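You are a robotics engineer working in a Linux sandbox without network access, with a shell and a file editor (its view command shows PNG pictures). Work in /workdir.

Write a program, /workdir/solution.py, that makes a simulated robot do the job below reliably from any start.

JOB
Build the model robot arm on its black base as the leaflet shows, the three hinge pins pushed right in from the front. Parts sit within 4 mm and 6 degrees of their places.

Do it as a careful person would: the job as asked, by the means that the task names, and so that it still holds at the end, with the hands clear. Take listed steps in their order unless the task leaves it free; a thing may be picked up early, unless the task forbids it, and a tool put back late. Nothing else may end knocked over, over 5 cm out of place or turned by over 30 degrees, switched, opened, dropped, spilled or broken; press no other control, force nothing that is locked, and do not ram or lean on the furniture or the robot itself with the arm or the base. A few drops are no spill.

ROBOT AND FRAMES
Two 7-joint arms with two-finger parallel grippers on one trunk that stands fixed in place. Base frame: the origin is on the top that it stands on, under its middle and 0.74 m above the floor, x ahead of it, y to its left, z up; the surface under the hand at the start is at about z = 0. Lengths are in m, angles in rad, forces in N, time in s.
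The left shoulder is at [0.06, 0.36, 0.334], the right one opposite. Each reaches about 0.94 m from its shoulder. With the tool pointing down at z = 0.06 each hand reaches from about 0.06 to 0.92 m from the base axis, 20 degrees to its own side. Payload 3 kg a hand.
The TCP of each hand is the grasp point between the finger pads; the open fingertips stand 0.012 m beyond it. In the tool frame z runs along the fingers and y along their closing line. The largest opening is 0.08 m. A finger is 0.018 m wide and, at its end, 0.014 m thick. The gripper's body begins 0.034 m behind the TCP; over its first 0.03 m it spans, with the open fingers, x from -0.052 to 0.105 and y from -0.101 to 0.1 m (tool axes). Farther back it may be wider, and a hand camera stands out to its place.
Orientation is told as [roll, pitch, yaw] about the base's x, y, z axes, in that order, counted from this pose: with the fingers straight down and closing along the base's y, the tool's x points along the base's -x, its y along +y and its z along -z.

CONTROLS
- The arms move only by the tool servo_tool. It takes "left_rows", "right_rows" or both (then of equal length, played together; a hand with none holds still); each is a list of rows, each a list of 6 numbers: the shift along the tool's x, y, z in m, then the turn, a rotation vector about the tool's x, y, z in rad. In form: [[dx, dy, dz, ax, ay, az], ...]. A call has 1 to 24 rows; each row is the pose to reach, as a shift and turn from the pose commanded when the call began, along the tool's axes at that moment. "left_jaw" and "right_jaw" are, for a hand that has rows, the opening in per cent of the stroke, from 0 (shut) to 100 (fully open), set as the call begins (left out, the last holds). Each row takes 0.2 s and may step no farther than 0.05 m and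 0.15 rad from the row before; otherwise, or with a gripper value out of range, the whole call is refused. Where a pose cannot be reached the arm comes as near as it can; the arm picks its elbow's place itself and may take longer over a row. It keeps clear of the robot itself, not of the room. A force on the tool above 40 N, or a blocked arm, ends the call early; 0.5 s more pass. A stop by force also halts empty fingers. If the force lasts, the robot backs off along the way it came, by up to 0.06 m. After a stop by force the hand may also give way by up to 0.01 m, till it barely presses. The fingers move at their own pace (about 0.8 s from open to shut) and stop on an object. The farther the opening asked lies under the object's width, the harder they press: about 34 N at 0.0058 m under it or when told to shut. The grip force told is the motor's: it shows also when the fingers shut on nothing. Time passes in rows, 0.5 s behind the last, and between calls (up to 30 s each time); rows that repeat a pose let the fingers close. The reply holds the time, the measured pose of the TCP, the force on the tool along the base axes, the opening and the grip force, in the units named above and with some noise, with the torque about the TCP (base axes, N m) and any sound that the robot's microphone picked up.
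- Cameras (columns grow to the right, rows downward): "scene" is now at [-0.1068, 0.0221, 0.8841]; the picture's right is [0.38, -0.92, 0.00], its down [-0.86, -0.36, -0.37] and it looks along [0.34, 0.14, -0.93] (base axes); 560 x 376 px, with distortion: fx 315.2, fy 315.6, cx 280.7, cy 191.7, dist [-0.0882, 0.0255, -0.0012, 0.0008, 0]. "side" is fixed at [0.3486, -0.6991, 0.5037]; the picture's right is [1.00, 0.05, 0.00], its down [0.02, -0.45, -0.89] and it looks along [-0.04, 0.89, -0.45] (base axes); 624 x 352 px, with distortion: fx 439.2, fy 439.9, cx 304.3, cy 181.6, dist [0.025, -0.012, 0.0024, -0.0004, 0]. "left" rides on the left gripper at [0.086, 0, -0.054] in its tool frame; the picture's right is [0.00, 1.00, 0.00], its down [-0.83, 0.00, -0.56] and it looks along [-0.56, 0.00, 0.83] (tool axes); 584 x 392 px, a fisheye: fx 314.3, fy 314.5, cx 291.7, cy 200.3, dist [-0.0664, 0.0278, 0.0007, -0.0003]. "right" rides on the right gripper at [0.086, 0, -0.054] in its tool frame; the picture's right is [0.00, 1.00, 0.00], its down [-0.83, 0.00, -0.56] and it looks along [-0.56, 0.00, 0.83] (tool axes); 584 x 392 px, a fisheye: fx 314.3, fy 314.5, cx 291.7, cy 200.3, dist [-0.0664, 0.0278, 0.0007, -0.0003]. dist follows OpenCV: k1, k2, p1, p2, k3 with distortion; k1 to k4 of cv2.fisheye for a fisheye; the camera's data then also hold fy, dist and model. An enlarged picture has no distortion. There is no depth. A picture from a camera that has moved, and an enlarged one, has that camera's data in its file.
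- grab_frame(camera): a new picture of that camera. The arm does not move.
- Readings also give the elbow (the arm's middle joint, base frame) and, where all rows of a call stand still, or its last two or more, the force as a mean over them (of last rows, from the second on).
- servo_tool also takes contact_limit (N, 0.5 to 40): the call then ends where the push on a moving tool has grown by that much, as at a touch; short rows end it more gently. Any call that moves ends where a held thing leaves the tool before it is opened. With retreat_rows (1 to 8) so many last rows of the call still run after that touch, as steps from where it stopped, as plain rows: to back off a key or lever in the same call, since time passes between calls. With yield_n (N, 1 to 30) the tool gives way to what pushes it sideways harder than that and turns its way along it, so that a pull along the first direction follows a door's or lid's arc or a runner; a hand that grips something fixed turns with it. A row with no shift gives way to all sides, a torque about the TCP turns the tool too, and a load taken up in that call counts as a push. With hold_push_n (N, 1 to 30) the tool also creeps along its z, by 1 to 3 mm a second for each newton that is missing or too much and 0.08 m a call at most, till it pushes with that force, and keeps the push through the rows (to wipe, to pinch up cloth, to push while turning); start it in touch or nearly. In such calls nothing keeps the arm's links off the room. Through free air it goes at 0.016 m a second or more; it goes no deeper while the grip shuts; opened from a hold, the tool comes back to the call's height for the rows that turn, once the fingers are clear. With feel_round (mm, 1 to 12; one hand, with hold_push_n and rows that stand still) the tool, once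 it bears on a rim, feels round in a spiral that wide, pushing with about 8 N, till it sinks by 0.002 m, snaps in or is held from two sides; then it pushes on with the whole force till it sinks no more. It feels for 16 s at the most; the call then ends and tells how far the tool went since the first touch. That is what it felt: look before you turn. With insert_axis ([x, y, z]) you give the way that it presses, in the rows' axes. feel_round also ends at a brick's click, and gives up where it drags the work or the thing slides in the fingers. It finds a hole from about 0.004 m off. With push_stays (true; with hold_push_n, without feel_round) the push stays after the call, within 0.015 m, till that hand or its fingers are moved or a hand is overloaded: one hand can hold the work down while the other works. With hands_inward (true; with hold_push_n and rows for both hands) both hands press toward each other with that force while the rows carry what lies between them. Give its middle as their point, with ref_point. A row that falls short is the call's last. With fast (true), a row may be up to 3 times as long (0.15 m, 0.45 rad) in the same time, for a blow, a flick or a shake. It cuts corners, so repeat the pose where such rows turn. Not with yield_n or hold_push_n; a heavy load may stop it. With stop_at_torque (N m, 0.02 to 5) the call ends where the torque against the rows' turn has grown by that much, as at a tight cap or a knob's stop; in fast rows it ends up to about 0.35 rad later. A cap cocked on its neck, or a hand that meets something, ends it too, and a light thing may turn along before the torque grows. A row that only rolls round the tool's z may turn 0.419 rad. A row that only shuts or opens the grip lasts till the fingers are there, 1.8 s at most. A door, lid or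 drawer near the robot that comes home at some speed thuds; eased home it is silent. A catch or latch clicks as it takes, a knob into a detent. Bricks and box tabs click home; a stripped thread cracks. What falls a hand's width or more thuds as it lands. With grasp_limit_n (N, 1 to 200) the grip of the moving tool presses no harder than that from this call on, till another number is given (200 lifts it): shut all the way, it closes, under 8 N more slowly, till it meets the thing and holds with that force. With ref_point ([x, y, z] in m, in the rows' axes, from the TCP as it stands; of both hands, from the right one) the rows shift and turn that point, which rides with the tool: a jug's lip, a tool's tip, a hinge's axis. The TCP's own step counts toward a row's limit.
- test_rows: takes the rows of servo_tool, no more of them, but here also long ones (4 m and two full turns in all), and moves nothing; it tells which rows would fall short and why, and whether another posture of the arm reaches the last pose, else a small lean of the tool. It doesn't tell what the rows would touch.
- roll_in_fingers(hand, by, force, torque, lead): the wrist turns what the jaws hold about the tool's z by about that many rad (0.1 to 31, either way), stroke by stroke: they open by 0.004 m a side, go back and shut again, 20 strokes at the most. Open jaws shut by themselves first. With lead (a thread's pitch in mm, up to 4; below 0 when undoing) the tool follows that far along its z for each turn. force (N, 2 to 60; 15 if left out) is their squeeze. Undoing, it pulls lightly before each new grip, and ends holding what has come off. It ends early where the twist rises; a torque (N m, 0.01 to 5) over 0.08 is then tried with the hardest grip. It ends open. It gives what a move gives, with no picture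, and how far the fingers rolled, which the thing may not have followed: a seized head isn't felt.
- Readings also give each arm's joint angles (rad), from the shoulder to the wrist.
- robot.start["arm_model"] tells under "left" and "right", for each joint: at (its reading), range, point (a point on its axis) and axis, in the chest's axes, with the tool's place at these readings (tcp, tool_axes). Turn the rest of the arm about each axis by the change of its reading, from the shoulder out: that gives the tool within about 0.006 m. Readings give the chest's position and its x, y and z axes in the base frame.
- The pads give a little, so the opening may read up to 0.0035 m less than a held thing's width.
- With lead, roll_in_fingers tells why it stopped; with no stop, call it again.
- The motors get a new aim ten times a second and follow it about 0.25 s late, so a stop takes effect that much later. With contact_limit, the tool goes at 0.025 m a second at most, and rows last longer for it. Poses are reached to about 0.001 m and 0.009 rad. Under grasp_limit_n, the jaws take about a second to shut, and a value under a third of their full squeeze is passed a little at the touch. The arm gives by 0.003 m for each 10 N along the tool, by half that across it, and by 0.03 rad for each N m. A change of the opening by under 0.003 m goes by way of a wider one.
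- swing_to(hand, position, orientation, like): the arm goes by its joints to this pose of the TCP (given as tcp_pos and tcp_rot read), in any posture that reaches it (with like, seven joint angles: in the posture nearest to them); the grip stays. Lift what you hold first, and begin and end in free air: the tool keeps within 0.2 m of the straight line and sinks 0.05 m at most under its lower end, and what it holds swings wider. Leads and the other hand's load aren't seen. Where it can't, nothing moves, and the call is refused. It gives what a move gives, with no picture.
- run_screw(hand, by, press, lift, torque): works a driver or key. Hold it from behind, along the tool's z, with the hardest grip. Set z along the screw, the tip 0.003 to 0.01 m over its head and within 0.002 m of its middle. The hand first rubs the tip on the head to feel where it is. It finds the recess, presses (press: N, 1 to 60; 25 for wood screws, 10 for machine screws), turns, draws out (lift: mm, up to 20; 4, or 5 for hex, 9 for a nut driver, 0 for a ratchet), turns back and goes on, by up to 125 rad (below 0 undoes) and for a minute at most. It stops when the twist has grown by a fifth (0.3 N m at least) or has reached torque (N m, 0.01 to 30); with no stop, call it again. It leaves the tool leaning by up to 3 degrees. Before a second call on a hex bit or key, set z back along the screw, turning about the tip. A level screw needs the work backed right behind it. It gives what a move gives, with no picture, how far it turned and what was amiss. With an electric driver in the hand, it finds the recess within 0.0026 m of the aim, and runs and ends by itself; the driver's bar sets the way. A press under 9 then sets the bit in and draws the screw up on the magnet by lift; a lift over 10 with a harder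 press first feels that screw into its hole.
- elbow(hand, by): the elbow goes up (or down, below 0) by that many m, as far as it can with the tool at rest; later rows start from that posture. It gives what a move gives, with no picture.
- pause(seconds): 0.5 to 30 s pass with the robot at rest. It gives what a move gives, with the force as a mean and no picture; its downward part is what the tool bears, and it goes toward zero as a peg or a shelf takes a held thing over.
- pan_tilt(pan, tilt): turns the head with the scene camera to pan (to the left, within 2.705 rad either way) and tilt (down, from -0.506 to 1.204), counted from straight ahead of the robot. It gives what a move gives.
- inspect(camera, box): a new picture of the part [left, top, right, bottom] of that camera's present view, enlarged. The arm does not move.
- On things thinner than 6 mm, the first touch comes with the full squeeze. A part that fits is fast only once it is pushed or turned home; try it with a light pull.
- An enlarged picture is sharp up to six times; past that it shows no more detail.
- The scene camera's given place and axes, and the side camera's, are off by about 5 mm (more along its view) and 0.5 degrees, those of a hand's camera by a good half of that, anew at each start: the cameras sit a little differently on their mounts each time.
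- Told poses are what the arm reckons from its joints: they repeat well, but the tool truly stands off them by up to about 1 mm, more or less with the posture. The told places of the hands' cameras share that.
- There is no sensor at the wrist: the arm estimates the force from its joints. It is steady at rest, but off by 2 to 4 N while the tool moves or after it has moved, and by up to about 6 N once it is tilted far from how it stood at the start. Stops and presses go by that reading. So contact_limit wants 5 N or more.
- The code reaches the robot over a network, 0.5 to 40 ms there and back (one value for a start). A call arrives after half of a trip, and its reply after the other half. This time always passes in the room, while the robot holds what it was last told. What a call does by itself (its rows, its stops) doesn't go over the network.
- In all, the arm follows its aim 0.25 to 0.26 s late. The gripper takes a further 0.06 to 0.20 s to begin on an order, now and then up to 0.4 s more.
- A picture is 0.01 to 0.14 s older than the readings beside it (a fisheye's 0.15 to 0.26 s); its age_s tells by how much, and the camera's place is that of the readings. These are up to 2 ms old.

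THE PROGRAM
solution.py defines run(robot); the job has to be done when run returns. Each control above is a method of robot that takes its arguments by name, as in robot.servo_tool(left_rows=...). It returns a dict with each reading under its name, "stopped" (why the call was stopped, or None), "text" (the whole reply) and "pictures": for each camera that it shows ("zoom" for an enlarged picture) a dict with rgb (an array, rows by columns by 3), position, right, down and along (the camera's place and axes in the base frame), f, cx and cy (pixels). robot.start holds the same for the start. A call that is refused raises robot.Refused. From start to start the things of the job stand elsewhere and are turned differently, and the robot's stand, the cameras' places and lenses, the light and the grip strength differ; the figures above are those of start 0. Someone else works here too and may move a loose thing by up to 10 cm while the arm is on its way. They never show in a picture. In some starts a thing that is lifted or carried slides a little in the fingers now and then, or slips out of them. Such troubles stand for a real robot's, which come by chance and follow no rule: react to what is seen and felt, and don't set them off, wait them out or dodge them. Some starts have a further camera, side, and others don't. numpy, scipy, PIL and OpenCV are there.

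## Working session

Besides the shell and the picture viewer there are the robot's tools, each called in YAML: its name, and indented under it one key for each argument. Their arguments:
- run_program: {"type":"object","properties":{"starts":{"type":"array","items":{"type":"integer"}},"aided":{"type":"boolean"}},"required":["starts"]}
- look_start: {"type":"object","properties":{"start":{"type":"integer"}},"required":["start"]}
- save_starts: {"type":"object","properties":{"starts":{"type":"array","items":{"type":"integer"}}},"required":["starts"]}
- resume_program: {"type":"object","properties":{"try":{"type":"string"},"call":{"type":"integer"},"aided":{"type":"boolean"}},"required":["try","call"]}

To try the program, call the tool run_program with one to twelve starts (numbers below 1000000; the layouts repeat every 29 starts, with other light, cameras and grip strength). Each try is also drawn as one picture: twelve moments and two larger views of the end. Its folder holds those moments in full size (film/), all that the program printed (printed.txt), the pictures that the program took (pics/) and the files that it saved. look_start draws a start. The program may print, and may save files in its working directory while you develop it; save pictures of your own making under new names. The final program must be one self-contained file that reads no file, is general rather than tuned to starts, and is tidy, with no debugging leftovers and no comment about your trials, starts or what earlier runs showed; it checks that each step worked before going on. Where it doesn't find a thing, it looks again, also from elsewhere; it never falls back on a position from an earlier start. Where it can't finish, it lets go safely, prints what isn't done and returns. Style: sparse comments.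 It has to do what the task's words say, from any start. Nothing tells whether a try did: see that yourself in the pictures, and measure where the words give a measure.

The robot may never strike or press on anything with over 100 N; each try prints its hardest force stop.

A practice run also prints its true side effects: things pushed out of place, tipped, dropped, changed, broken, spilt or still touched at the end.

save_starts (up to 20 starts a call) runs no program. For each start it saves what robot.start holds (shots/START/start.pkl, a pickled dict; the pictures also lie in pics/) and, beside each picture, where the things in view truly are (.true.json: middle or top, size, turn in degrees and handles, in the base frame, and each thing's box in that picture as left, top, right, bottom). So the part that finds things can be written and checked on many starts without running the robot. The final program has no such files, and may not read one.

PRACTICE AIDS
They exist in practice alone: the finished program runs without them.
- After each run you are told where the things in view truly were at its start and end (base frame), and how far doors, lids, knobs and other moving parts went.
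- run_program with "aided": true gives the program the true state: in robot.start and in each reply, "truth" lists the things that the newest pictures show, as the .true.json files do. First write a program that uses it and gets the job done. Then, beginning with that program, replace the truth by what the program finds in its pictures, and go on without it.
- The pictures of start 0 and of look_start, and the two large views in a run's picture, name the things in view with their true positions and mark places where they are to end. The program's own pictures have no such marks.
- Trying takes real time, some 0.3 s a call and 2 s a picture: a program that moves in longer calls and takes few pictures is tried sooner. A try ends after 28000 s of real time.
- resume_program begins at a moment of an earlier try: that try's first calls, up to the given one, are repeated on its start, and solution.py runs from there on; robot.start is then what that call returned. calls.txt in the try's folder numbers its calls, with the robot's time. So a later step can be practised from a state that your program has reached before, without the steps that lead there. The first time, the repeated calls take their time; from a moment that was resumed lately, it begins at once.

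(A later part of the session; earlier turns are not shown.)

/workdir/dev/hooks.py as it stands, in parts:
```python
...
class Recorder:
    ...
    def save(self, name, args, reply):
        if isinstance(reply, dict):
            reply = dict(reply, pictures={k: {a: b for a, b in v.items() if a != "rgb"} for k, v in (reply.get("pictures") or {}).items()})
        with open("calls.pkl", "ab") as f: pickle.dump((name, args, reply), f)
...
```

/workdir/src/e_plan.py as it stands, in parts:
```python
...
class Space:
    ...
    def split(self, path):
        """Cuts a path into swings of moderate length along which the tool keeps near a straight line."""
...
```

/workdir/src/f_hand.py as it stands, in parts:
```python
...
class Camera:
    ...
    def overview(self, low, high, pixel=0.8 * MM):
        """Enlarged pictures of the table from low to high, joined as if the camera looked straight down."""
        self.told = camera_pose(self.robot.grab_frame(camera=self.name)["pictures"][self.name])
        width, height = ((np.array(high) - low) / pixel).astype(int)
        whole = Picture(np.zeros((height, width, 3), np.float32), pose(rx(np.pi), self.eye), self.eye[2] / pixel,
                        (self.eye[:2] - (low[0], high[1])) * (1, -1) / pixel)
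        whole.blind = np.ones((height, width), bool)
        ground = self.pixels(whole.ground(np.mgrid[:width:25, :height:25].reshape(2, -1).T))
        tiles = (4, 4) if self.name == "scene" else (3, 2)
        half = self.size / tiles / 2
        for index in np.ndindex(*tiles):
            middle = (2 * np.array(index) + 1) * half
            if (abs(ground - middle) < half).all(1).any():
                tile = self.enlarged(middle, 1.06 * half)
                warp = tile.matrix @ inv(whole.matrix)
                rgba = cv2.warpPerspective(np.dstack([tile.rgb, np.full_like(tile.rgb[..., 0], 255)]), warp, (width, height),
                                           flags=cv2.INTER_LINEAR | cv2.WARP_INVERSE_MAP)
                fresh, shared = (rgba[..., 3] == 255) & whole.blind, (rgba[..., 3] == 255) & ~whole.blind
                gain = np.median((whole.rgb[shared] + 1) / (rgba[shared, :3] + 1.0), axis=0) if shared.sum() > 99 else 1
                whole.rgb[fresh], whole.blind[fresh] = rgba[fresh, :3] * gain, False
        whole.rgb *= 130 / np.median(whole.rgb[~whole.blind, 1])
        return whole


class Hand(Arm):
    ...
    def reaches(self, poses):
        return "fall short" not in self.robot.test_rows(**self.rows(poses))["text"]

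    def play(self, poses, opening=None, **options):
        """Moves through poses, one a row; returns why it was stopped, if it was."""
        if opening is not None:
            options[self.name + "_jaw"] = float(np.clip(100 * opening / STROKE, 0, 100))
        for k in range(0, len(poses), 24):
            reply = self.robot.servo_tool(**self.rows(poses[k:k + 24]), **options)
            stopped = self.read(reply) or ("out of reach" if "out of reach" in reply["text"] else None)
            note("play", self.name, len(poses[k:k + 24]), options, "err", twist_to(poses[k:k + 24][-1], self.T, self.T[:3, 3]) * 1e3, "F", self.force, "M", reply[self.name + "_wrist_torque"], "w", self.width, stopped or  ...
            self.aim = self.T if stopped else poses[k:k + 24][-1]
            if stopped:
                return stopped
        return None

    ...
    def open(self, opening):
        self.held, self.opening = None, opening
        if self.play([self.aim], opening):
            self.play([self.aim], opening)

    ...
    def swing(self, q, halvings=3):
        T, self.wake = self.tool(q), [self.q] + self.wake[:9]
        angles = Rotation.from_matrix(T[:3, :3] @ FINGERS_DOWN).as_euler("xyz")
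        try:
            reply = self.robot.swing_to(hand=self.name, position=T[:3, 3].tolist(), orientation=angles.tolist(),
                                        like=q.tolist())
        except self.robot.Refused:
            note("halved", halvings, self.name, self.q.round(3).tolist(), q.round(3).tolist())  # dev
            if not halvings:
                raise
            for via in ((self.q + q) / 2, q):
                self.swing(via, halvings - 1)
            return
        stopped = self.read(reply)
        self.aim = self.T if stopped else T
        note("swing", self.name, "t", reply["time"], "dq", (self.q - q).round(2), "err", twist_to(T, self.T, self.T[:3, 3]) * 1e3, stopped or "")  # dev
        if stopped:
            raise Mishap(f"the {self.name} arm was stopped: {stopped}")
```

```bash
cd /workdir; cat src/i_planner.py
```

```text
# ---------------------------------------------------------------- what to do next

DETOUR, EASY_FIT, HARD_FIT = 1.5, 3.0, 4.8
SITES = sorted(((0.3 + abs(angle) / 360 + shift / 200, angle * DEG, shift * MM * rz(way * np.pi / 4) @ EX)
                for angle in (0, -28, 28, -55, 55, -90, 90, -135, 135) for shift in (0, 45, 90)
                for way in range(8 if shift else 1)), key=lambda site: site[0])[1:]
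FOOTPRINT = box((-81, 69), 59, (11, 12)).skin(10 * MM)
ASLANT = {RING: (pose(ry(74 * DEG)), 34 * MM), TURRET: (pose(rx(110 * DEG)), 8 * MM)} | {
    kind: (pose(ry(110 * DEG)), 8 * MM) for kind in (MOTOR, FLANGE, PIN)}
DOT = Kind("spot to press", Shape([lathe([(1, 0), (1, 1)])]))
POKES = [Grip(pose(FINGERS_DOWN @ ry(-tilt * DEG)) @ at(-9 * np.sign(tilt), 0, -12), 0.0) for tilt in range(-90, 91, 10)]


class Planner(Bench):
    """Chooses hands and grips and, where no grip serves both ends, a place to set a part down and grip it anew."""

    def __init__(self, robot):
        super().__init__(robot)
        self.shy, self.siting, self.put_off = SHY, [], set()
        self.slides = self.refusals = 0

    def fitted(self, step):
        return next((p for p in self.parts if p.step is step), None)

    def undone(self):
        return [step for step in LEAFLET if not self.fitted(step)]

    def loose(self, kind):
        return [p for p in self.parts if p.kind is kind and not p.step]

    def host(self, step, parts=None):
        return next(p for p in parts or self.parts if p.kind is step.host and (p.step or p.kind is BASE))

    def goal(self, step, parts=None):
        return self.host(step, parts).T @ step.place

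    def way(self, step, parts=None):
        return self.host(step, parts).T[:3, :3] @ step.way

    def supposing(self, **changes):
        trial = copy.copy(self)
        vars(trial).update(changes)
        return trial

    def ahead(self, due):
        """The parts as they will stand when a step is due."""
        parts, n = self.standing(), LEAFLET.index(due)
        for step in LEAFLET[:n]:
            if not self.fitted(step):
                parts.append(Part(step.kind, self.goal(step, parts), step))
        return [p for p in parts if p.step or p.kind not in PARTS
                or any(p.kind is step.kind and p.due in (step, None) for step in LEAFLET[n:])]

    def spaces(self, parts, without):
        obstacles = Obstacles(self.table, placed([p for p in parts if p is not without]))
        return [Space(hand, obstacles, self.other(hand).column, self.shy) for hand in self.hands]

    def beginnings(self, part, parts, askew=False):
        """How a leg can begin: an arm's space, the visit that takes the part unless it is held, and the grips."""
        spaces = self.spaces(parts, part)
        return ([(space, (), [space.arm.grip]) for space in spaces if space.arm.held is part]
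                or [(space, (Visit(space, part, part.outward, True, askew=askew),), None) for space in spaces])

    def holds_on(self, part, parts):
        """Those beginnings by which a part can be had at all, if need be gripped askew."""
        return [way for way in self.beginnings(part, parts, True) if not way[1] or cheapest([(0, [way[1]])], 11)[1]]

    def fitting(self, space, step, parts, grips=None):
        outward = -self.way(step, parts) * (step.depth + 6 * MM)
        return Visit(space, Part(step.kind, self.goal(step, parts), step), outward, False, grips)

    def floor_room(self, places, part):
        """How far it is from these places on the table to anything but the part."""
        things = Obstacles(None, placed(self.standing(part))).room(places * [1, 1, 0] + 8 * MM * EZ, ample=0.2)
        return np.minimum(things, self.table.floor(places))

    def spots(self, part):
        """Free places on the table that are handy for one arm or the other, with their costs."""
        cells = Table.CELLS[::5, ::5].reshape(-1, 3)
        room = self.floor_room(cells, part) - part.kind.shape.radius
        away = norm(cells - self.base.middle, axis=1)
        costs = 2 * shortfall(room, 80 * MM) + 6 * shortfall(away, 0.3) + 20 * shortfall(0.5, away)
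        costs[(room < 10 * MM) | (cells[:, 0] < 0.12)] = np.inf
        spots = []
        for hand in self.hands * 2:
            handy = costs + ((norm((cells - hand.shoulder)[:, :2], axis=1) - 0.42) / 0.25) ** 2
            k = handy.argmin()
            if handy[k] < np.inf:
                spots.append((0.3 * costs[k], cells[k]))
                costs[norm(cells - cells[k], axis=1) < 0.1] = np.inf
        return spots

    def restings(self, part):
        """Poses in which the part can be left on the table or in an empty slot, with their costs."""
        kind = part.kind
        slots = [Part(kind, holder.T @ T @ at(z=2)) for holder in self.parts for k, T in holder.kind.slots if k is kind is PIN]
        out = [(0, slot) for slot in slots if all(norm(p.middle - slot.middle) > 30 * MM for p in self.loose(kind))]
        for cost, spot in self.spots(part):
            for stance, T in enumerate(kind.stances):
                poses = headings(kind, stance) if apply(T, kind.shape.corners)[:, 2].min() < MM else []
                out += [(cost + (stance > 0), Part(kind, shifted(T, spot - apply(T, kind.shape.middle) * [1, 1, 0])))
                        for T in poses[::1 + len(poses) // 13]]
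            if kind in ASLANT and part.T[2, 2] < -0.7:  # an upturned part is let go aslant, so that it topples over
                T, height = ASLANT[kind]
                lift = height - apply(T, kind.shape.corners)[:, 2].min()
                out += [(cost + 2, Part(kind, shifted(S @ T, spot + lift * EZ))) for S in spins(12)]
        return out

    def hangings(self, hand):
        """Poses, with their costs, in which a part that sits oddly in the fingers can be let go just above the table."""
        kind, out, spots = hand.held.kind, [], self.spots(hand.held)
        for tilt in np.arange(-45, 46, 15) * DEG:
            tool = pose(FINGERS_DOWN @ ry(tilt))
            T = tool @ inv(hand.grip.T)
            low = min(apply(T, kind.shape.corners)[:, 2].min(), apply(tool, hand_skin(hand.width))[:, 2].min() - 5 * MM)
            out += [(cost + 200 * (apply(T, kind.shape.middle)[2] - low), Part(kind, shifted(S @ T, spot - low * EZ)))
                    for cost, spot in spots for S in spins(8)]
        return out

    def direct(self, step, candidates, limit):
        parts = self.ahead(step)
        return cheapest([(0, [take + (self.fitting(space, step, parts, grips),)])
                         for part in candidates for space, take, grips in self.beginnings(part, parts)], limit)

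    def detour(self, step, candidates, limit):
        """Sets a part down now where it can be gripped well when the step is due."""
        parts, options = self.ahead(step), []
        for part in candidates:
            beginnings = self.holds_on(part, self.standing())
            fits = [self.fitting(space, step, parts) for space in self.spaces(parts, part)]
            for cost, resting in self.restings(part):
                firsts = [take + (Visit(space, resting, DOWN_TO_TABLE, False, grips),) for space, take, grips in beginnings]
                seconds = [(Visit(put.space, resting, UP, True), put) for put in fits]
                options += [(cost + DETOUR * (1 + part.moves), legs) for legs in itertools.product(firsts, seconds)]
        return cheapest(options, limit)

    def chain(self, step, candidates, limit=14):
        """The cost and the transfers of the best way to fit one of the candidates."""
        direct = self.direct(step, candidates, min(limit, 9))
        if direct[0] < EASY_FIT:
            return direct
        return min(direct, self.detour(step, candidates, min(direct[0], limit)), key=lambda found: found[0])

    def move_to(self, part, restings):
        beginnings = self.holds_on(part, self.standing())
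        return cheapest([(cost, [take + (Visit(space, resting, DOWN_TO_TABLE, False, grips),)])
                         for cost, resting in restings for space, take, grips in beginnings], 14)[1]

    def aside(self, part):
        """Transfers that bring a part to a free place, if possible to one that suits its step."""
        steps = [step for step in self.undone() if step.kind is part.kind and part.due in (step, None)]
        return steps and self.detour(steps[-1], [part], 14)[1] or self.move_to(part, self.restings(part))

    def righting(self, candidates):
        """Transfers that lay a fallen part down anew, as one new grip may not be enough to right it."""
        for part in candidates:
            if part.T[2, :3] @ part.kind.stances[0][2, :3] < 0.97 and part.moves < 3:
                return self.move_to(part, [(cost + 5 * (p.T[2, 2] < -0.7), p) for cost, p in self.restings(part)])
        return None

    def cornered(self, step):
        return [part for part in self.loose(step.kind) if not self.holds_on(part, self.standing())]

    def remoteness(self, part):
        """For each cell of the table, how far it is round the obstacles to where a hand has room to take the part."""
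        cells, obstacles = Table.CELLS, Obstacles(self.table, placed(self.standing(part)))
        low = self.floor_room(cells.reshape(-1, 3), part).reshape(cells.shape[:2])
        high = np.min([obstacles.room(cells + z * EZ, ample=0.12) for z in (0.12, 0.2)], 0)
        away = np.min([norm((cells - hand.shoulder)[..., :2], axis=2) for hand in self.hands], 0)
        reached, far = (low > 45 * MM) & (high > 0.11) & (abs(away - 0.45) < 0.2) & (cells[..., 0] > 0.17), 0
        for _ in range(100):
            far = far + Table.CELL * ~reached
            reached = (cv2.dilate(reached.astype(np.uint8), disc(1)) > 0) & (low > 12 * MM)
        return far

    def shoving(self, candidates):
        """A stroke for closed fingers that pushes a part out of a corner, toward where it can be gripped."""
        options = []
        for part in candidates:
            spaces, far = self.spaces(self.standing(), part), self.remoteness(part)
            points = apply(part.T, part.kind.shape.points[::10])
            for way, length in itertools.product(rz(np.arange(16) * np.pi / 8) @ EX, (25 * MM, 50 * MM, 80 * MM)):
                room = [self.floor_room(points + shift * way, part).min() for shift in np.arange(0, length + MM, 12.5 * MM)]
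                cost = far[Table.index(*(part.middle + length * way)[:2])] - far[Table.index(*part.middle[:2])]
                cost = cost / (25 * MM) + 0.2 / MM * max(min(room[0], 4 * MM) - min(room), 0)
                end = part.middle + (length + ((points - part.middle) @ way).min()) * way
                for extra, z in ((0, 5 * MM), (0.5, part.middle[2] + 4 * MM)) if min(room) > -8 * MM else ():
                    spot = Part(DOT, at_height(pose(p=end), z))
                    options += [(cost + extra, [(Visit(space, spot, -(length + 20 * MM) * way, False, POKES[4:-4]),)])
                                for space in spaces]
        return cheapest(options, 14)[1]

    def riddance(self, hand):
        """Transfers that put down what a hand holds, in one way or another."""
        return self.aside(hand.held) or self.move_to(hand.held, self.hangings(hand))

    def clearing(self, step, candidates):
        """Transfers that take a loose part out of the way of a step."""
        marks = np.array([self.goal(step, self.ahead(step))[:3, 3]] + [p.middle for p in candidates])
        away = {p: norm(marks - p.middle, axis=1).min() for p in self.standing(*candidates)}
        near = sorted((p for p in away if p.kind in PARTS and not p.step and away[p] < 0.2), key=away.get)

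        def works_without(parts):
            return self.supposing(parts=[p for p in self.parts if p not in parts]).chain(step, candidates)[1]

        if near and works_without(near):
            n = next(n for n in range(len(near)) if works_without(near[:n + 1]))
            return next(filter(None, map(self.aside, near[n::-1])), None)
        return None

    def trouble(self, T, steps, limit):
        """How hard the steps are with the base at T and no other loose part about; the hardest goes to the front."""
        total = 0.0
        for step in list(steps):
            trial = self.supposing(parts=[Part(BASE, T)] + [p for p in self.parts if p.kind in (RACK, PIN_REST, step.kind)])
            cost = trial.chain(step, trial.loose(step.kind), HARD_FIT + min(limit - total, 5))[0]
            total += np.clip(cost - HARD_FIT, 0, 5)
            if cost > HARD_FIT:
                steps.insert(0, steps.pop(steps.index(step)))
            if total >= limit:
                break
        return total

    def sliding(self, T):
        """The loose parts in the way of the base's slide to T, and the transfers for the slide without them."""
        base = self.base
        swept = carried(np.array(through([base.T, T], 10 * MM)), FOOTPRINT)
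        near = [p for p in self.standing(base) if Obstacles(None, placed([p])).room(swept).min() < 6 * MM]
        room = self.table.room(*swept.reshape(-1, 3).T).reshape(len(swept), -1).min(1)
        if room.min() < min(room[0], 6 * MM) or any(p.kind not in PARTS for p in near):
            return near, None
        return near, cheapest([(0, [(Slide(space, base, T),)]) for space in self.spaces(self.standing(*near), base)], 5)[1]

    def best_site(self):
        """The base's pose, or another one if a step would be too hard with it as it stands."""
        takeable = [part.kind for part in self.parts if part.kind in PARTS and self.holds_on(part, [])]
        best, steps = self.base.T, [step for step in LEAFLET if step.kind in takeable]
        least = self.trouble(best, steps, np.inf)
        note("  trouble", least, steps[0].title)  # dev
        for cost, angle, shift in SITES:
            T = pose(rz(angle) @ self.base.T[:3, :3], self.base.T[:3, 3] + shift)
            near, transfers = self.sliding(T) if cost + 0.5 < least else ([], None)
            if transfers and (cost := cost + 0.5 * len(near)) < least:
                cost += self.trouble(T, steps, least - cost)
                if cost < least and all(map(self.aside, near)):
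                    note("  site", cost, angle / DEG, shift, [p.kind.name for p in near])  # dev
                    least, best = cost, T
        return best

    def resite(self):
        """The next transfers that bring the base to its site, if it is not there."""
        if all(apart(self.base.T, T, 12, 4) for T in self.siting):
            self.siting = [self.base.T, self.best_site()]
        if not apart(self.base.T, self.siting[1], 12, 4):
            return None
        near, transfers = self.sliding(self.siting[1])
        return self.aside(near[0]) if near else transfers

    def prepare(self, step):
        """The transfers that lead to a step, if need be with less room to the robot's own body; marks its part."""
        loose = self.loose(step.kind)
        candidates = [p for p in loose if p.due is step] or [p for p in loose if not p.due] or loose
        for trial in (self.supposing(shy=shy) for shy in (SHY, 4 * MM, -4 * MM, -10 * MM) if candidates):
            cost, transfers = trial.chain(step, candidates)
            note("  plan", step.title, trial.shy / MM, cost, len(transfers or ()))  # dev
            if transfers:
                transfers[0].part.due = step
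            elif step is not self.undone()[0] and trial.supposing(parts=self.ahead(step)).chain(step, candidates)[1]:
                break
            if transfers := transfers or trial.righting(candidates) or trial.clearing(step, candidates):
                return transfers
        self.put_off.add(step)
        return None

    def plan(self):
        """The next transfers; what has to be moved for any step is moved while the model is still low."""
        step, *later = self.undone()
        for hand in self.hands:
            if hand.held:
                return hand.held.kind is step.kind and self.chain(step, [hand.held])[1] or self.riddance(hand)
        if step is LEAFLET[0] and self.slides < 4 and (transfers := self.resite()):
            return transfers
        if self.refusals > 1 and (transfers := self.shoving(self.cornered(step))):
            self.refusals = 0
            return transfers
        for ahead in [step, *later]:
            if ahead not in self.put_off and not any(p.due is ahead for p in self.parts):
                transfers = self.prepare(ahead)
                if transfers and not transfers[0].goal.step:
                    return transfers
        return self.prepare(step) or self.shoving(self.cornered(step) or self.loose(step.kind))
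```

View /workdir/runs/042_start1012/film.png

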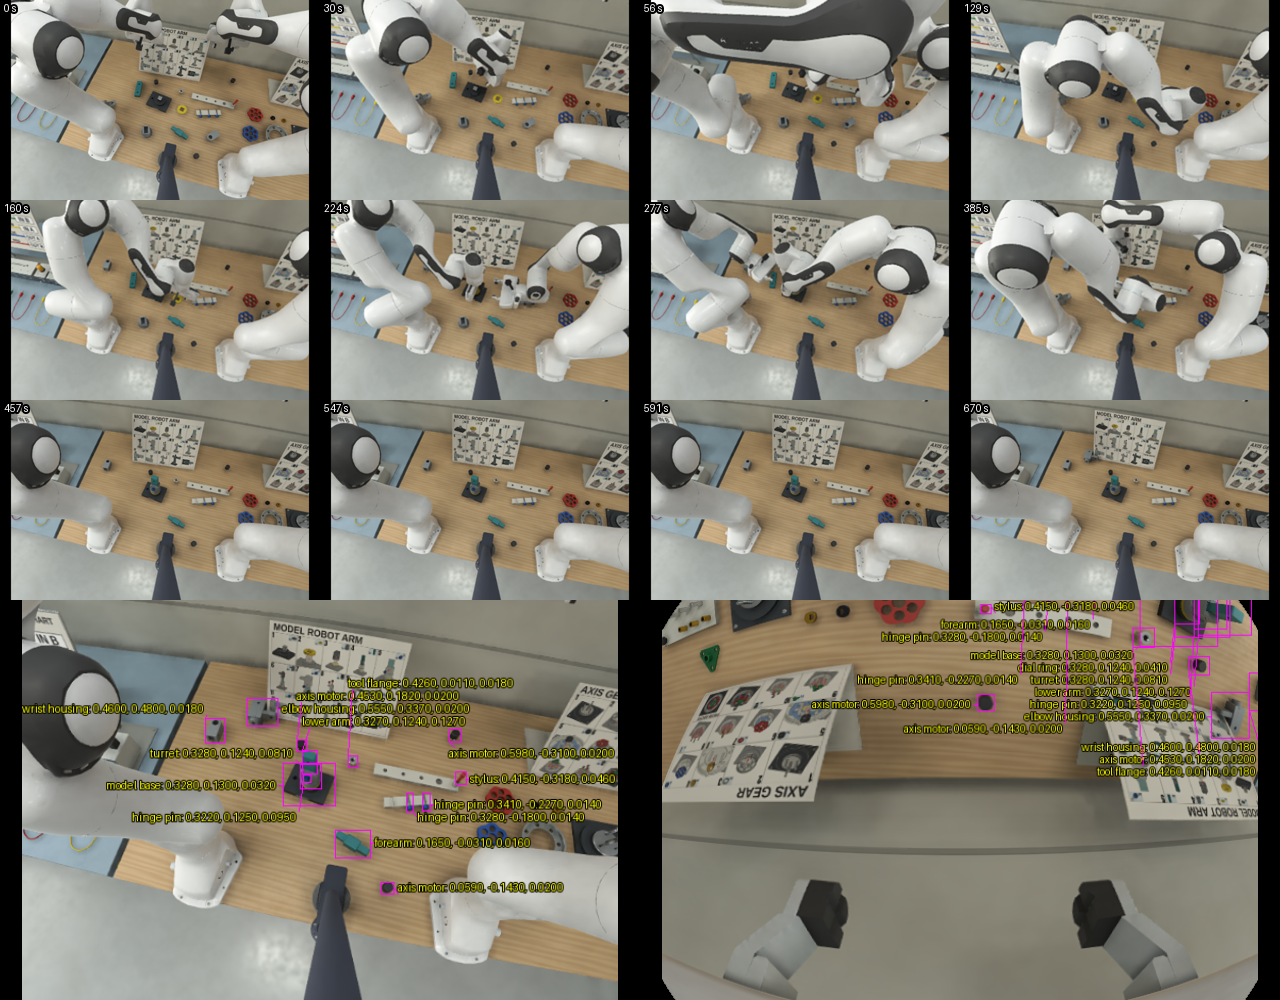

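```bash
cd /workdir; awk '{print $2, $4}' runs/042_start1012/calls.txt | awk '{if($2!=p){if(p!="")printf "%s*%d ", p, n; if($2=="pan_tilt"||$2=="test_rows")printf "[%d@%s] ",NR,$1; n=0}; p=$2; n++} END{print p, n}' | sed 's/servo_tool/s/g; s/swing_to/W/g; s/inspect/i/g; s/grab_frame/g/g; s/pause/p/g; s/test_rows/T/g; s/\*1 / /g' | tail -c 2500; cat dev/sim.py | cut -c1-220 | head -60
```

```text
s*2 W*2 [5@6.4] pan_tilt g i*15 W p g i*6 W p g i*6 W*2 p i W p i W*2 p i W*2 p i W*3 p i W*2 p i W p i W*2 p i W*3 p g i*6 W s i s W [87@117.9] T p i s p i s*4 W*3 [100@135.8] T p i s*5 i s W*5 [115@156.6] T p i s p i s*4 W [126@170.7] T p i s p i W*3 s i [137@182.4] T s*3 p i*2 s*2 p i s i s i [152@192.9] T s*3 p i*2 s*2 p i s i [165@201.2] T s*3 p i*2 s*2 p i W s i [179@210.2] T s*3 p i*2 s*2 p i s i [192@218.3] T s*5 i*2 s W*7 [208@244.7] T p i s p i s*4 W [219@258.8] T p i s p i W*4 s i [231@273.5] T s*5 i*2 s W*3 [243@289.6] T p i s p i s*4 W*3 [256@306.2] T p i s p i W*4 s i [268@323.3] T s*5 i*2 s W*4 [281@344.0] T p i s p i s*4 W [292@356.4] T p i s p i W s i [301@365.1] T s*2 p i*2 s p i*2 s p i*2 s*3 i*2 W*2 s i s W*6 [331@406.9] T p i s p i s*4 W*5 [346@428.2] T p i s p i W s i W s i [358@441.1] T W [360@444.2] T p s p s W*4 [369@457.4] pan_tilt g i*15 p*2 s [389@472.1] pan_tilt g i*15 p*2 s [409@486.8] pan_tilt g i*15 p*2 s [429@501.4] pan_tilt g i*15 p*2 s [449@516.6] pan_tilt g i*15 p*2 s [469@531.8] pan_tilt g i*15 p*2 s [489@547.1] pan_tilt g i*15 p*2 s [509@562.0] pan_tilt g i*15 p*2 s [529@576.6] pan_tilt g i*15 p*2 s [549@591.2] pan_tilt g i*15 p*2 s [569@605.7] pan_tilt g i*15 p*2 s 10
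"""offline rehearsal of the planner on true layouts"""
exec(open('/workdir/dev/sv.py').read())
import os
def setup(s):
    d=pickle.load(open(f'/workdir/shots/{s}/start.pkl','rb')); ts=things(s)
    class R: start=d
    j=Planner(R)
    for h in j.hands: h.q=PARKED.copy()
    if os.path.exists(f'/workdir/dev/map{s}.pkl'):
        h,ps=pickle.load(open(f'/workdir/dev/map{s}.pkl','rb')); j.parts=[Part(NAMES[n],T) for n,T in ps]
    else:
        j.parts=true_parts(ts); h=np.zeros(Table.CELLS.shape[:2]); x,y=Table.CELLS[...,0],Table.CELLS[...,1]
        pins=[p for p in j.parts if p.kind is PIN]; mid=sorted(pins,key=lambda p:p.middle[1])[1]
        j.parts.append(Part(PIN_REST,mid.T@inv(at(0,25.6,14,LEVEL))))
        for t in ts:
            T=pose(rz(t['yaw']*DEG),t['centre'][:2]+[0])
            if t['name']=='leaflet': paint(h,T,(-.21,.21),(-.1,.1),lambda p:np.clip((p[...,1]+.105)*1.9,.06,.27)); paint(h,T,(-.22,.22),(.1,.4),.27)
            if t['name']=='stylus': j.parts.append(Part(RACK,T@at(-122))); paint(h,T,(.2,.7),(.05,.3),.27); paint(h,T,(.13,.7),(-.13,.05),.04)
        edge=max(p.middle[1] for p in j.parts)+.15; h[y>edge]=.14; h[(y>edge+.06)&(x>.34)]=.48
        h[x>.785]=1.5; h[(x<-.08)&(h==0)]=.016
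        for c,r in (((0,.36),.1),((0,-.36),.1),((-.03,0),.07)): h[(np.hypot(x-c[0],y-c[1])<r)&(h==0)]=.016
    j.table=Table(h); return j
ln=lambda T:np.arccos(np.clip(-T[2,2],-1,1))/DEG
SH=[]
def note(*a):
    if a[0]=='  plan': SH.append(a[2])
def run(s):
    j=setup(s); B=j.base; t0=time.time()
    line=f'{s:2d} {B.T[0,3]:.2f},{B.T[1,3]:.2f},{heading(B.T)/DEG:4.0f} '
    for n in range(40):
        if not j.undone(): break
        tr=j.plan(); st=j.undone()[0]
        if not tr:
            line+=f' !!{st.title}'; part=j.loose(st.kind)[0]; part.T=j.goal(st); part.step=st; continue
        line+=''.join(f' <shy{x:.0f}>' for x in SH[-1:] if x<12); SH.clear()
        t=tr[0]; c=t.grip.cost+t.take.cost+t.put.cost-.8
        if t.goal.step: line+=f' {c:.1f}'; t.part.step=st
        else:
            line+=f' [{t.part.kind.name[:5]} {c:.1f}'+(f' {twist_to(t.part.T,j.siting[1],t.part.T[:3,3])[[0,1,5]]*[1e3,1e3,1/DEG]}'.replace('  ',' ') if t.part.kind is BASE else '')+']'; t.part.moves+=1
        t.part.T=j.siting[1] if t.part.kind is BASE else t.goal.T
    print(line,f'{time.time()-t0:.0f}s',flush=True)
if __name__=='__main__' and 'sim.py' in sys.argv[0]:
    for s in map(int,sys.argv[1:]): run(s)
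```

```bash
cd /workdir; export OMP_NUM_THREADS=1 OPENBLAS_NUM_THREADS=1; sed -n 196,452p src/e_plan.py; ls runs/030_start26/ dev/map*.pkl | tr '\n' ' '; ls runs/042_start1012/pics | grep png | sort -n | awk -F_ '$1>325 && $1<400' | tr '\n' ' '
```

```text
            astray = norm(p - np.linspace(p[0], p[-1], 17), axis=1).max()
            if astray > 0.14 or p[:, 2].min() < min(p[0, 2], p[-1, 2]) - 0.03 or abs(b - a).max() > 2.2:
                out += self.split([a, (a + b) / 2, b])
            else:
                out.append(b)
        return out


# ---------------------------------------------------------------- grips and reaches

PAD_MIDDLE = 3.5 * MM
PAD = np.array([(x, 0, z) for x in np.linspace(-8, 8, 17) for z in np.linspace(-4, 11, 9)]) * MM
SKEWS = np.array([0, -12, 12, -24, 24, -34, 34, -46, 46, -56, 56]) * DEG
SKEWABLE = {TURRET: 5, ELBOW: 5, WRIST: 7, FOREARM: 7, LOWER_ARM: 7, MOTOR: 5, FLANGE: 5, PIN: 11, STYLUS: 11}
EASY = np.array([0, 0.1, 0, 2.0, 0, 1.05, -0.785])


def shortfall(value, enough):
    return np.maximum(1 - value / enough, 0) ** 2


class Grip:
    """The tool's pose in a part's frame."""

    def __init__(self, T, width, cost=0.0):
        self.T, self.width, self.cost = T, width, cost


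@functools.cache
def grips_of(kind):
    grips, known = [], np.zeros((1, 4, 4))
    for pinch in kind.pinches:
        found = []
        for angle in np.arange(0, 360, 5 if kind.round else 10) * DEG:
            z = turn(pinch.axis * angle) @ (EX if pinch.axis[2] else EZ)
            for y in (pinch.axis, -pinch.axis):
                T = pose(np.c_[np.cross(y, z), y, z], pinch.middle - (PAD_MIDDLE + pinch.shallow) * z)
                if (kind.shape.distance(apply(T, both_fingers(FINGER_SKIN, pinch.width + 2 * MM))).min() > 0.5 * MM
                        and kind.shape.distance(apply(T, HAND_SKIN)).min() > 5 * MM):
                    found.append((T, (kind.shape.distance(apply(T, both_fingers(PAD, pinch.width))) < 0.4 * MM).mean()))
        best = max((touch for _, touch in found), default=0)
        for T, touch in found:
            if touch > 0.7 * best and abs(known - T).max((1, 2)).min() > 1e-4:
                grips.append(Grip(T, pinch.width, pinch.cost + 0.5 * (1 - touch / best)))
                known = np.vstack([known, kind.turns @ T])
    return grips


def skewed(tools, skew):
    """Tool poses turned about the upright through their pads."""
    tools, pads = tools.copy(), tools[..., :3, 3] + PAD_MIDDLE * tools[..., :3, 2]
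    tools[..., :3, :3] = rz(skew) @ tools[..., :3, :3]
    tools[..., :3, 3] = pads - PAD_MIDDLE * tools[..., :3, 2]
    return tools


def span(width, skew):
    """How far apart the pads stand on a part that lies askew between them."""
    return width / np.cos(skew) + 20 * MM * np.tan(abs(skew))


def skew_cost(skew, width):
    """A thin shaft turns into line between the pads from farther off than a thick part."""
    return np.where((abs(skew) > 40 * DEG) & (width > 12 * MM), np.inf, (skew != 0) * 1.5 + 3 * abs(skew))


def lean_cost(poses):
    lean = np.arccos(np.clip(-poses[..., 2, 2], -1, 1))
    return np.where(lean < 101 * DEG, 0.35 * (lean / (45 * DEG)) ** 2, np.inf)


def posture_cost(arm, q):
    away = (q * arm.signs - EASY) * [0.1, 0.15, 0.2, 0.1, 0.15, 0.12, 0.1]
    return dot(away, away) + shortfall(arm.slack(q), 0.35)


def straight(A, B, step=20 * MM):
    shift, angle = gap(A, B)
    n = max(1, int(np.ceil(max(shift / step, angle / 0.1))))
    return [blend(A, B, (k + 1) / n) for k in range(n)]


def through(poses, step):
    return [poses[0]] + [T for A, B in zip(poses, poses[1:]) for T in straight(A, B, step)]


class Reach:
    """A swing to the start of a trail of postures, then straight moves through before, T and after."""

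    def __init__(self, before, T, after, opening, trails, costs):
        self.before, self.T, self.after, self.opening = before, T, after, opening
        self.trails, self.costs, self.cost, self.trail = trails, costs, costs.min(), trails[costs.argmin()]


def squeeze_cost(room):
    """The cost of the room (poses, points) left round the fingers and round the hand's body."""
    fingers, body = room
    cost = 0.6 * shortfall(fingers, 6 * MM) + 2 * shortfall(body, 18 * MM)
    return np.where((fingers > MM) & (body > 4 * MM), cost, np.inf)


class Visit:
    """Ways for a hand to take a part at a pose, or to put it there; outward is the shift that frees the part.

    costs holds an estimate for each grip and each turn of the part; improve makes a grip's best one firmer."""

    def __init__(self, space, part, outward, taking, grips=None, askew=False):
        self.space, self.obstacles, self.part, self.outward, self.taking = space, space.obstacles, part, outward, taking
        self.grips = grips or grips_of(part.kind)
        self.own = np.array([grip.cost for grip in self.grips])
        self.tools = part.kind.alike(part.T) @ np.array([grip.T for grip in self.grips])[:, None]
        self.itself = Obstacles(None, placed([part]))
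        askew = askew and not (part.kind.round and (abs(part.T[2, 2]) > 0.5 or part.corners[:, 2].min() > 3 * MM))
        skews = SKEWS[:SKEWABLE.get(part.kind, 1) if askew else 1]
        self.skews = np.repeat(skews, self.tools.shape[1])
        self.tools = np.concatenate([skewed(self.tools, skew) for skew in skews], 1)
        self.extra = skew_cost(self.skews, np.array([[grip.width] for grip in self.grips]))
        for T in space.arm.shunned:
            off = self.tools - T
            self.extra = self.extra + 1.5 * np.exp(-(off[..., :3, :3] ** 2).sum((2, 3)) / 0.4 - (off[..., 3] ** 2).sum(2) / 0.002)
        self.costs = lean_cost(self.tools) + 0.4 + self.extra
        self.least, self.stage, self.reaches = self.costs.min(1), np.zeros(len(self.grips), int), {}

    def squeeze(self, poses, points, fingers):
        room = self.obstacles.room(carried(poses, points), ample=18 * MM)
        return squeeze_cost((room[:, :fingers].min(1), room[:, fingers:].min(1)))

    def arm_cost(self, q, gear):
        arm, room = self.space.arm, self.space.room(q, gear, True).min(1)
        return (posture_cost(arm, q) + np.where(room > 0, 1.5 * shortfall(room, 30 * MM), np.inf)
                + 2 * shortfall(arm.nimbleness(q), 0.09))

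    def improve(self, g, most):
        """Works on grip g if it has not passed stage most yet; tells whether it did."""
        grip, costs, arm = self.grips[g], self.costs[g], self.space.arm
        live, k = np.flatnonzero(np.isfinite(costs)), costs.argmin()
        if self.stage[g] > most or (g, k) in self.reaches:
            return False
        if self.stage[g] == 0:
            costs[live] += self.squeeze(self.tools[g, live], hand_corners(grip.width + 7 * MM), 2 * len(FINGER_CORNERS))
        elif self.stage[g] == 1:
            q, index = arm.solve(self.tools[g, live], 20 if len(live) > 2 else 48)
            least = np.full(len(live), np.inf)
            if len(q):
                np.minimum.at(least, index, self.arm_cost(q, hand_balls(grip.width, arm.side)))
            costs[live] += least - 0.45
        else:
            reach = self.reaches[g, k] = self.reach(self.tools[g, k], grip, self.skews[k])
            costs[k] = reach.cost - 0.4 + self.extra[g, k] if reach else np.inf
        self.least[g], self.stage[g] = costs.min(), min(self.stage[g] + 1, 2)
        return True

    def hand_cost(self, poses, width, empty):
        """The cost of passing through these poses with the fingers that far apart."""
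        poses, skin = np.array(through(poses, 13 * MM)), hand_skin(width)
        if empty and self.itself.room(carried(poses, skin), ample=2 * MM).min() < 1.5 * MM:
            return np.inf
        return self.squeeze(poses, skin, 2 * len(FINGER_SKIN)).max()

    def loaded_path(self, T, grip):
        """The way from T out into free air with the part in the hand, and its cost."""
        free = shifted(T, self.outward)
        cost, best = self.hand_cost([T, free], grip.width, False), (np.inf, None)
        load = load_balls(self.part.kind.shape, free @ inv(grip.T))
        hand = moved_balls(free, hand_balls(grip.width, 1))
        back = -T[:3, 2]
        for k, way in enumerate((unit(self.outward), back, EZ, unit(back * [1, 1, 0.1])) if cost < np.inf else ()):
            shifts = np.linspace(0, 40 * MM, 4)[:, None, None] * way
            room = self.obstacles.room(load[:, :3] + shifts, load[:, 3]).min(1)
            end = min(room[-1], self.obstacles.room(hand[:, :3] + shifts[-1], hand[:, 3]).min())
            extra = 0.05 * k + 0.6 * shortfall(end, 25 * MM)
            if room.min() > min(room[0] - MM, 5 * MM) and cost + extra < best[0] - 0.05:
                away = shifted(free, shifts[-1, 0])
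                total = max(cost, self.hand_cost([free, away], grip.width, False)) + extra
                best = min(best, (total, [free, away]), key=lambda b: b[0])
        return best

    def empty_path(self, T, width):
        """The way from T out into free air with open fingers, their opening, and its cost."""
        best = (np.inf, None, None)
        for k, way in enumerate((-T[:3, 2], unit(self.outward), EZ)):
            for spare, extra in ((9, 0), (6, 0.1), (3.5, 0.35)):
                if extra + 0.2 * k < best[0] - 0.1:
                    opening, away = min(width + 2 * spare * MM, STROKE), shifted(T, 75 * MM * way)
                    total = self.hand_cost([T, away], opening, True) + extra + 0.2 * k
                    best = min(best, (total, [away], opening), key=lambda b: b[0])
        return best

    def reach(self, T, grip, skew):
        if skew:
            swept = apply(T @ inv(grip.T), self.part.kind.shape.points[::10])
            if self.obstacles.room(np.c_[swept[:, :2], np.maximum(swept[:, 2], 8 * MM)]).min() < 3 * MM:
                return None
        first, loaded = self.loaded_path(T, grip)
        second, empty, opening = self.empty_path(T, span(grip.width, skew)) if loaded else (np.inf, None, None)
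        if not empty:
            return None
        before, after = (empty, loaded) if self.taking else (loaded[::-1], empty)
        arm, gear = self.space.arm, hand_balls(opening, self.space.arm.side)
        q = arm.solve(before[0])[0]
        costs = self.arm_cost(q, gear) if len(q) else np.array([np.inf])
        if costs.min() == np.inf:
            return None
        trails, ok = arm.follow(q[np.argsort(costs)[:min(14, np.isfinite(costs).sum())]],
                                through(before + [T] + after, 30 * MM))
        if not ok.any():
            return None
        costs = self.arm_cost(trails[ok].reshape(-1, 7), gear).reshape(ok.sum(), -1).max(1)
        costs += max(first, second) + 0.3 * min(first, second) + lean_cost(T)
        return Reach(before, T, after, opening, trails[ok], costs) if costs.min() < np.inf else None


class Slide(Visit):
    """Ways for a hand to take a part and to slide it over the table to a goal."""

    def __init__(self, space, part, goal):
        super().__init__(space, part, UP, True)
        self.change = goal @ inv(part.T)

    def loaded_path(self, T, grip):
        end = self.change @ T
        poses = [end, shifted(end, -75 * MM * end[:3, 2])]
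        return self.hand_cost([T, *poses], grip.width + 30 * MM, False), poses


class Transfer:
    """One grip for the visits of a leg: to take a part, to put it somewhere, or both."""

    def __init__(self, leg, g):
        self.hand, self.grip, self.part, self.goal = leg[0].space.arm, leg[0].grips[g], leg[0].part, leg[-1].part
        take, put = self.take, self.put = [v.reaches[g, v.costs[g].argmin()] for v in (leg[0], leg[-1])]
        if len(leg) > 1:
            costs = take.costs[:, None] + put.costs + 0.06 * abs(take.trails[:, None, -1] - put.trails[:, 0]).sum(2)
            i, k = np.unravel_index(costs.argmin(), costs.shape)
            take.trail, put.trail = take.trails[i], put.trails[k]
        else:
            put.trail = put.trails[np.argmin(put.costs + 0.06 * abs(put.trails[:, 0] - self.hand.q).sum(1))]


def cheapest(options, limit):
    """The cost and the transfers of the best option; an option is an extra cost and the legs to go one by one."""

    def totals(leg):
        return leg[0].own + sum(visit.least for visit in leg)

    def total(n):
        return options[n][0] + sum(totals(leg).min() for leg in options[n][1])

    queue = sorted((total(n), n) for n in range(len(options)))
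    while queue and queue[0][0] < limit:
        cost, n = queue[0]
        chosen = [(leg, totals(leg).argmin()) for leg in options[n][1]]
        if total(n) <= cost and not any(visit.improve(g, stage) for stage in range(3)
                                        for leg, g in chosen[::-1] for visit in leg[::-1]):
            return total(n), [Transfer(leg, g) for leg, g in chosen]
        heapq.heapreplace(queue, (total(n), n))
    return np.inf, None
dev/map0.pkl dev/map1.pkl dev/map10.pkl dev/map11.pkl dev/map12.pkl dev/map13.pkl dev/map14.pkl dev/map15.pkl dev/map16.pkl dev/map17.pkl dev/map18.pkl dev/map19.pkl dev/map2.pkl dev/map20.pkl dev/map21.pkl dev/map22.pkl dev/map24.pkl dev/map26.pkl dev/map3.pkl dev/map4.pkl dev/map5.pkl dev/map6.pkl dev/map7.pkl dev/map8.pkl dev/map9.pkl  runs/030_start26/: calls.pkl calls.txt end.pkl film film.png log.txt looks.pkl map.pkl pics printed.txt solution.py survey1.pkl survey2.pkl 327_zoom.png 330_zoom.png 334_zoom.png 339_zoom.png 340_zoom.png 343_zoom.png 344_zoom.png 347_zoom.png 348_zoom.png 352_zoom.png 353_zoom.png 358_zoom.png 369_zoom.png 372_zoom.png 386_zoom.png 389_zoom.png 392_zoom.png 395_zoom.png 
```

```bash
cd /workdir; python - <<'E'
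import glob
from PIL import Image,ImageDraw
fs=sorted(glob.glob('runs/042_start1012/pics/*.png'),key=lambda f:int(f.split('/')[-1].split('_')[0]))
n=lambda f:int(f.split('/')[-1].split('_')[0])
fs=[f for f in fs if 350<=n(f)<=412][:10]
M=Image.new('RGB',(1500,600))
for i,f in enumerate(fs):
    im=Image.open(f).convert('RGB'); im.thumbnail((300,300)); ImageDraw.Draw(im).text((3,3),f.split('/')[-1],fill='yellow'); M.paste(im,(i%5*300,i//5*300))
M.save('/tmp/m.png')
E
```

```text
(no output)
```

View /tmp/m.png

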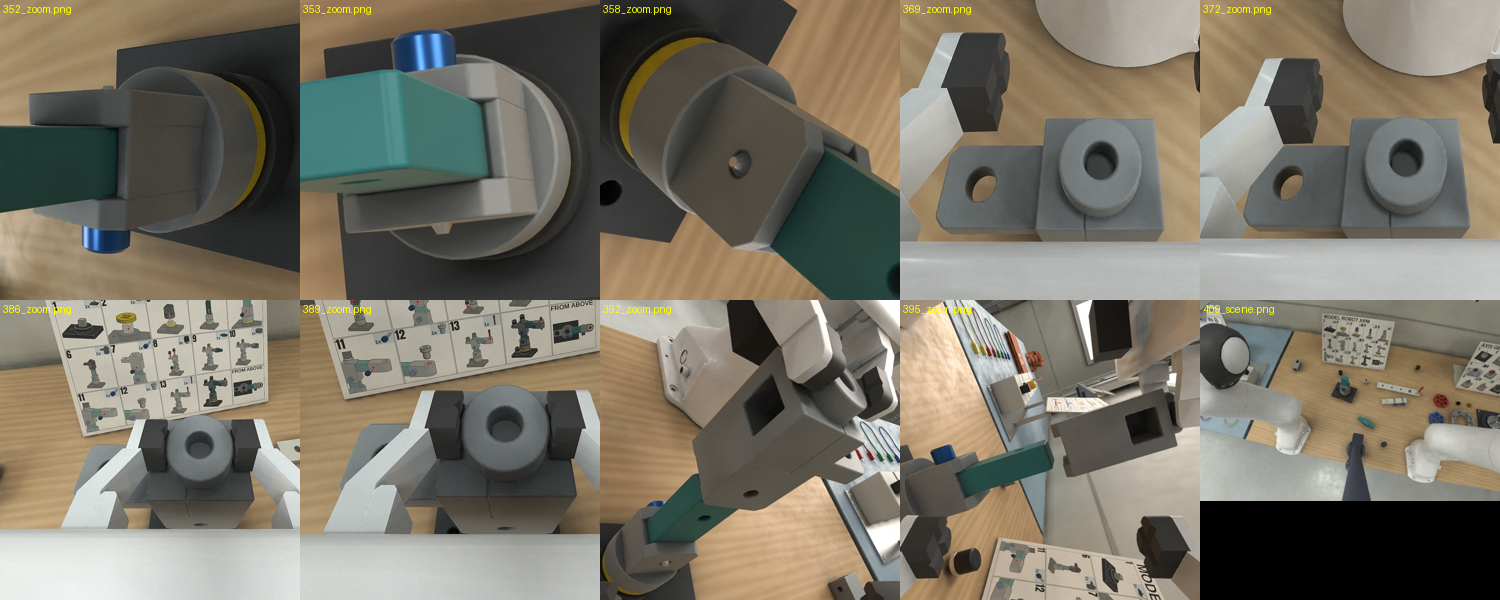

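```bash
cd /workdir; export OMP_NUM_THREADS=1 OPENBLAS_NUM_THREADS=1; cat dev/sv.py | head -12 | cut -c1-200; cat dev/base.py | cut -c1-200 | head -20; cat runs/042_start1012/pics/389_zoom.json | tr -d ' \n' | cut -c1-600; echo; sed -n '/^class Picture/,/^class Edges/p' src/c_vision.py | head -60; sed -n '/^class Guess/,/def support/p' src/c_vision.py; sed -n '/^def fit/,/^$/p;/^def refit/,/^$/p' src/c_vision.py
```

```text
exec(open('/workdir/dev/base.py').read())
def survey(s):
    d=pickle.load(open(sorted(glob.glob(f'/workdir/runs/02[23]_start{s}/survey.pkl'))[-1],'rb')); out=[]
    for p in d['pics']:
        rgb=cv2.imdecode(p['rgb'],1); P=Picture(rgb,p['T'],p['f'],p['centre']); P.blind=np.unpackbits(p['blind'])[:rgb.shape[0]*rgb.shape[1]].reshape(rgb.shape[:2])>0
        P.name,P.q=p['name'],p['q']; out.append(P)
    return d['start'],out
def note(*a):
    if VERB: print(*[f"{x:.2f}" if isinstance(x,(float,np.floating)) else x for x in a])
VERB=0
class FakeCam:
    def __init__(s,name,T): s.name,s.told,s.fix=name,T,np.eye(4)
import sys,glob,pickle,json,time; sys.path.insert(0,'/workdir')
for _f in sorted(glob.glob('/workdir/src/*.py')): exec(compile(open(_f).read(),_f,'exec'))
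LAST=[]
from truth import things
from mont import mont
np.set_printoptions(precision=3,suppress=True,linewidth=200)
NAMES={k.name:k for k in KIT}; NAMES['model base']=BASE
def from_truth(t):
    k=NAMES[t['name']]; R=rz(t['yaw']*DEG)@rx(t['tilt']*DEG)
    return Part(k,pose(R,t['centre'])@pose(None,-k.shape.middle))
def true_parts(ts): return [from_truth(t) for t in ts if t['name'] in NAMES]
def paint(h,T,x,y,z):
    p=apply(inv(T),Table.CELLS); m=(p[...,0]>x[0])&(p[...,0]<x[1])&(p[...,1]>y[0])&(p[...,1]<y[1]); h[m]=np.maximum(h,z(p) if callable(z) else z)[m]
def true_table(ts):
    h=np.zeros(Table.CELLS.shape[:2])
    for t in ts:
        T=pose(rz(t['yaw']*DEG),t['centre'][:2]+[0])
        if t['name']=='leaflet': paint(h,T,(-.21,.21),(-.1,.1),lambda p:np.minimum((p[...,1]+.1)*1.7+.01,.27))
        if t['name']=='stylus': paint(h,T,(-.255,.015),(-.02,.02),.02)
    h[Table.CELLS[...,0]>0.82]=1
{"position":[0.2872,0.1315,0.3754],"right":[-0.1887,-0.9821,-0.0033],"down":[-0.6915,0.1351,-0.7097],"along":[0.6974,-0.1316,-0.7045],"f":522.9,"cx":396.9,"cy":41.8,"age_s":0.207}

class Picture:
    """An undistorted picture with its camera's pose; one that is only planned has no colours."""

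    def __init__(self, rgb, T, f, centre):
        self.rgb, self.T, self.f, self.centre = rgb, T, f, np.asarray(centre, float)
        self.size = np.array(rgb.shape[1::-1])
        self.levels, self.blind = {}, None

    @property
    def eye(self):
        return self.T[:3, 3]

    @property
    def matrix(self):
        return np.array([[self.f, 0, self.centre[0]], [0, self.f, self.centre[1]], [0, 0, 1]]) @ self.T[:3, :3].T

    def project(self, points):
        v = (points - self.eye) @ self.T[:3, :3]
        return self.f * v[..., :2] / np.maximum(v[..., 2:], 1e-3) + self.centre

    def rays(self, pixels):
        v = (np.asarray(pixels, float) - self.centre) / self.f
        return np.concatenate([v, np.ones_like(v[..., :1])], -1) @ self.T[:3, :3].T

    def ground(self, pixels, height=0.0):
        ray = self.rays(pixels)
        return self.eye + ray * (height - self.eye[2]) / np.minimum(ray[..., 2:], -1e-3)

    def shows(self, points, border=3):
        uv = self.project(points)
        inside = ((uv > border) & (uv < self.size - 1 - border)).all(-1)
        if self.blind is not None:
            inside[inside] = ~self.blind[tuple(uv[inside].astype(int).T[::-1])]
        return inside

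    def cut(self, points, border):
        """The piece of the picture round the points."""
        uv, border = self.project(points), border / self.pixel(points.mean(0))
        (left, top), (right, bottom) = low, _ = np.clip([uv.min(0) - border, uv.max(0) + border], [(0, 0), (8, 8)],
                                                        [self.size - 8, self.size]).astype(int)
        piece = Picture(self.rgb[top:bottom, left:right], self.T, self.f, self.centre - low)
        piece.blind = self.blind[top:bottom, left:right]
        return piece

    def pixel(self, point):
        return (point - self.eye) @ self.T[:3, 2] / self.f

    def gradients(self, blur):
        if blur not in self.levels:
            smooth = cv2.GaussianBlur(self.rgb.astype(np.float32), (0, 0), blur)
            gx, gy = (cv2.Sobel(smooth, cv2.CV_32F, a, 1 - a, scale=blur / 3.2) for a in (1, 0))
            floor = np.percentile(norm(gx[::5, ::5], axis=2), 40)
            self.levels[blur] = gx, gy, 1.0 + 1.5 * floor
        return self.levels[blur]


def sample(image, uv):
    uv = np.asarray(uv, np.float32)
    return cv2.remap(image, uv[..., 0], uv[..., 1], cv2.INTER_LINEAR, borderMode=cv2.BORDER_REPLICATE)

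class Guess:
    """A shape, where it is thought to be and how firmly; a fit moves T and fills in the rest."""

    def __init__(self, shape, T, prior, about=None):
        self.shape, self.T, self.start, self.prior = shape, T, T, prior
        self.about = apply(T, shape.middle) if about is None else about
        self.edges, self.info, self.tolerance = [], np.zeros((6, 6)), MM

    @property
    def seen(self):
        return sum(len(e.local) for e in self.edges)

    def score(self, choose=lambda e: e.rim > -2):
        """The share of the chosen edge points that lie on an edge of a picture."""
        sure = np.concatenate([e.match(self.T, self.tolerance)[1][choose(e)] for e in self.edges])
        return float(np.minimum(sure / 0.6, 1).mean()) if len(sure) > 5 else 0.0

    def support(self):
def fit(guesses, views, reach=4 * MM, count=500, finest=0.0):
    """Moves shapes and cameras together till the shapes' edges lie on the pictures' edges."""
    while True:
        trace(guesses, views, reach, count)
        pixel = min(e.pixel for guess in guesses for e in guess.edges)
        for sigma in np.geomspace(reach / 2, reach / 5, 5):
            moves = np.linalg.solve(*equations(guesses, views, sigma)).reshape(-1, 6)
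            for guess, move in zip(guesses, moves):
                guess.T = twisted(guess.T, move, guess.about)
            for view, move in zip(views, moves[len(guesses):]):
                view.picture.T = twisted(view.picture.T, move, view.about)
        if reach <= max(4.5 * pixel, finest):
            break
        reach /= 2.2
    for guess in guesses:
        guess.tolerance = max(0.3 * MM, 1.1 * pixel, finest / 3)
    return guesses[0]

def refit(guesses, views, alternatives, least):
    """Fits shapes and cameras together; a shape that scores under its least is tried from its alternative starts."""
```

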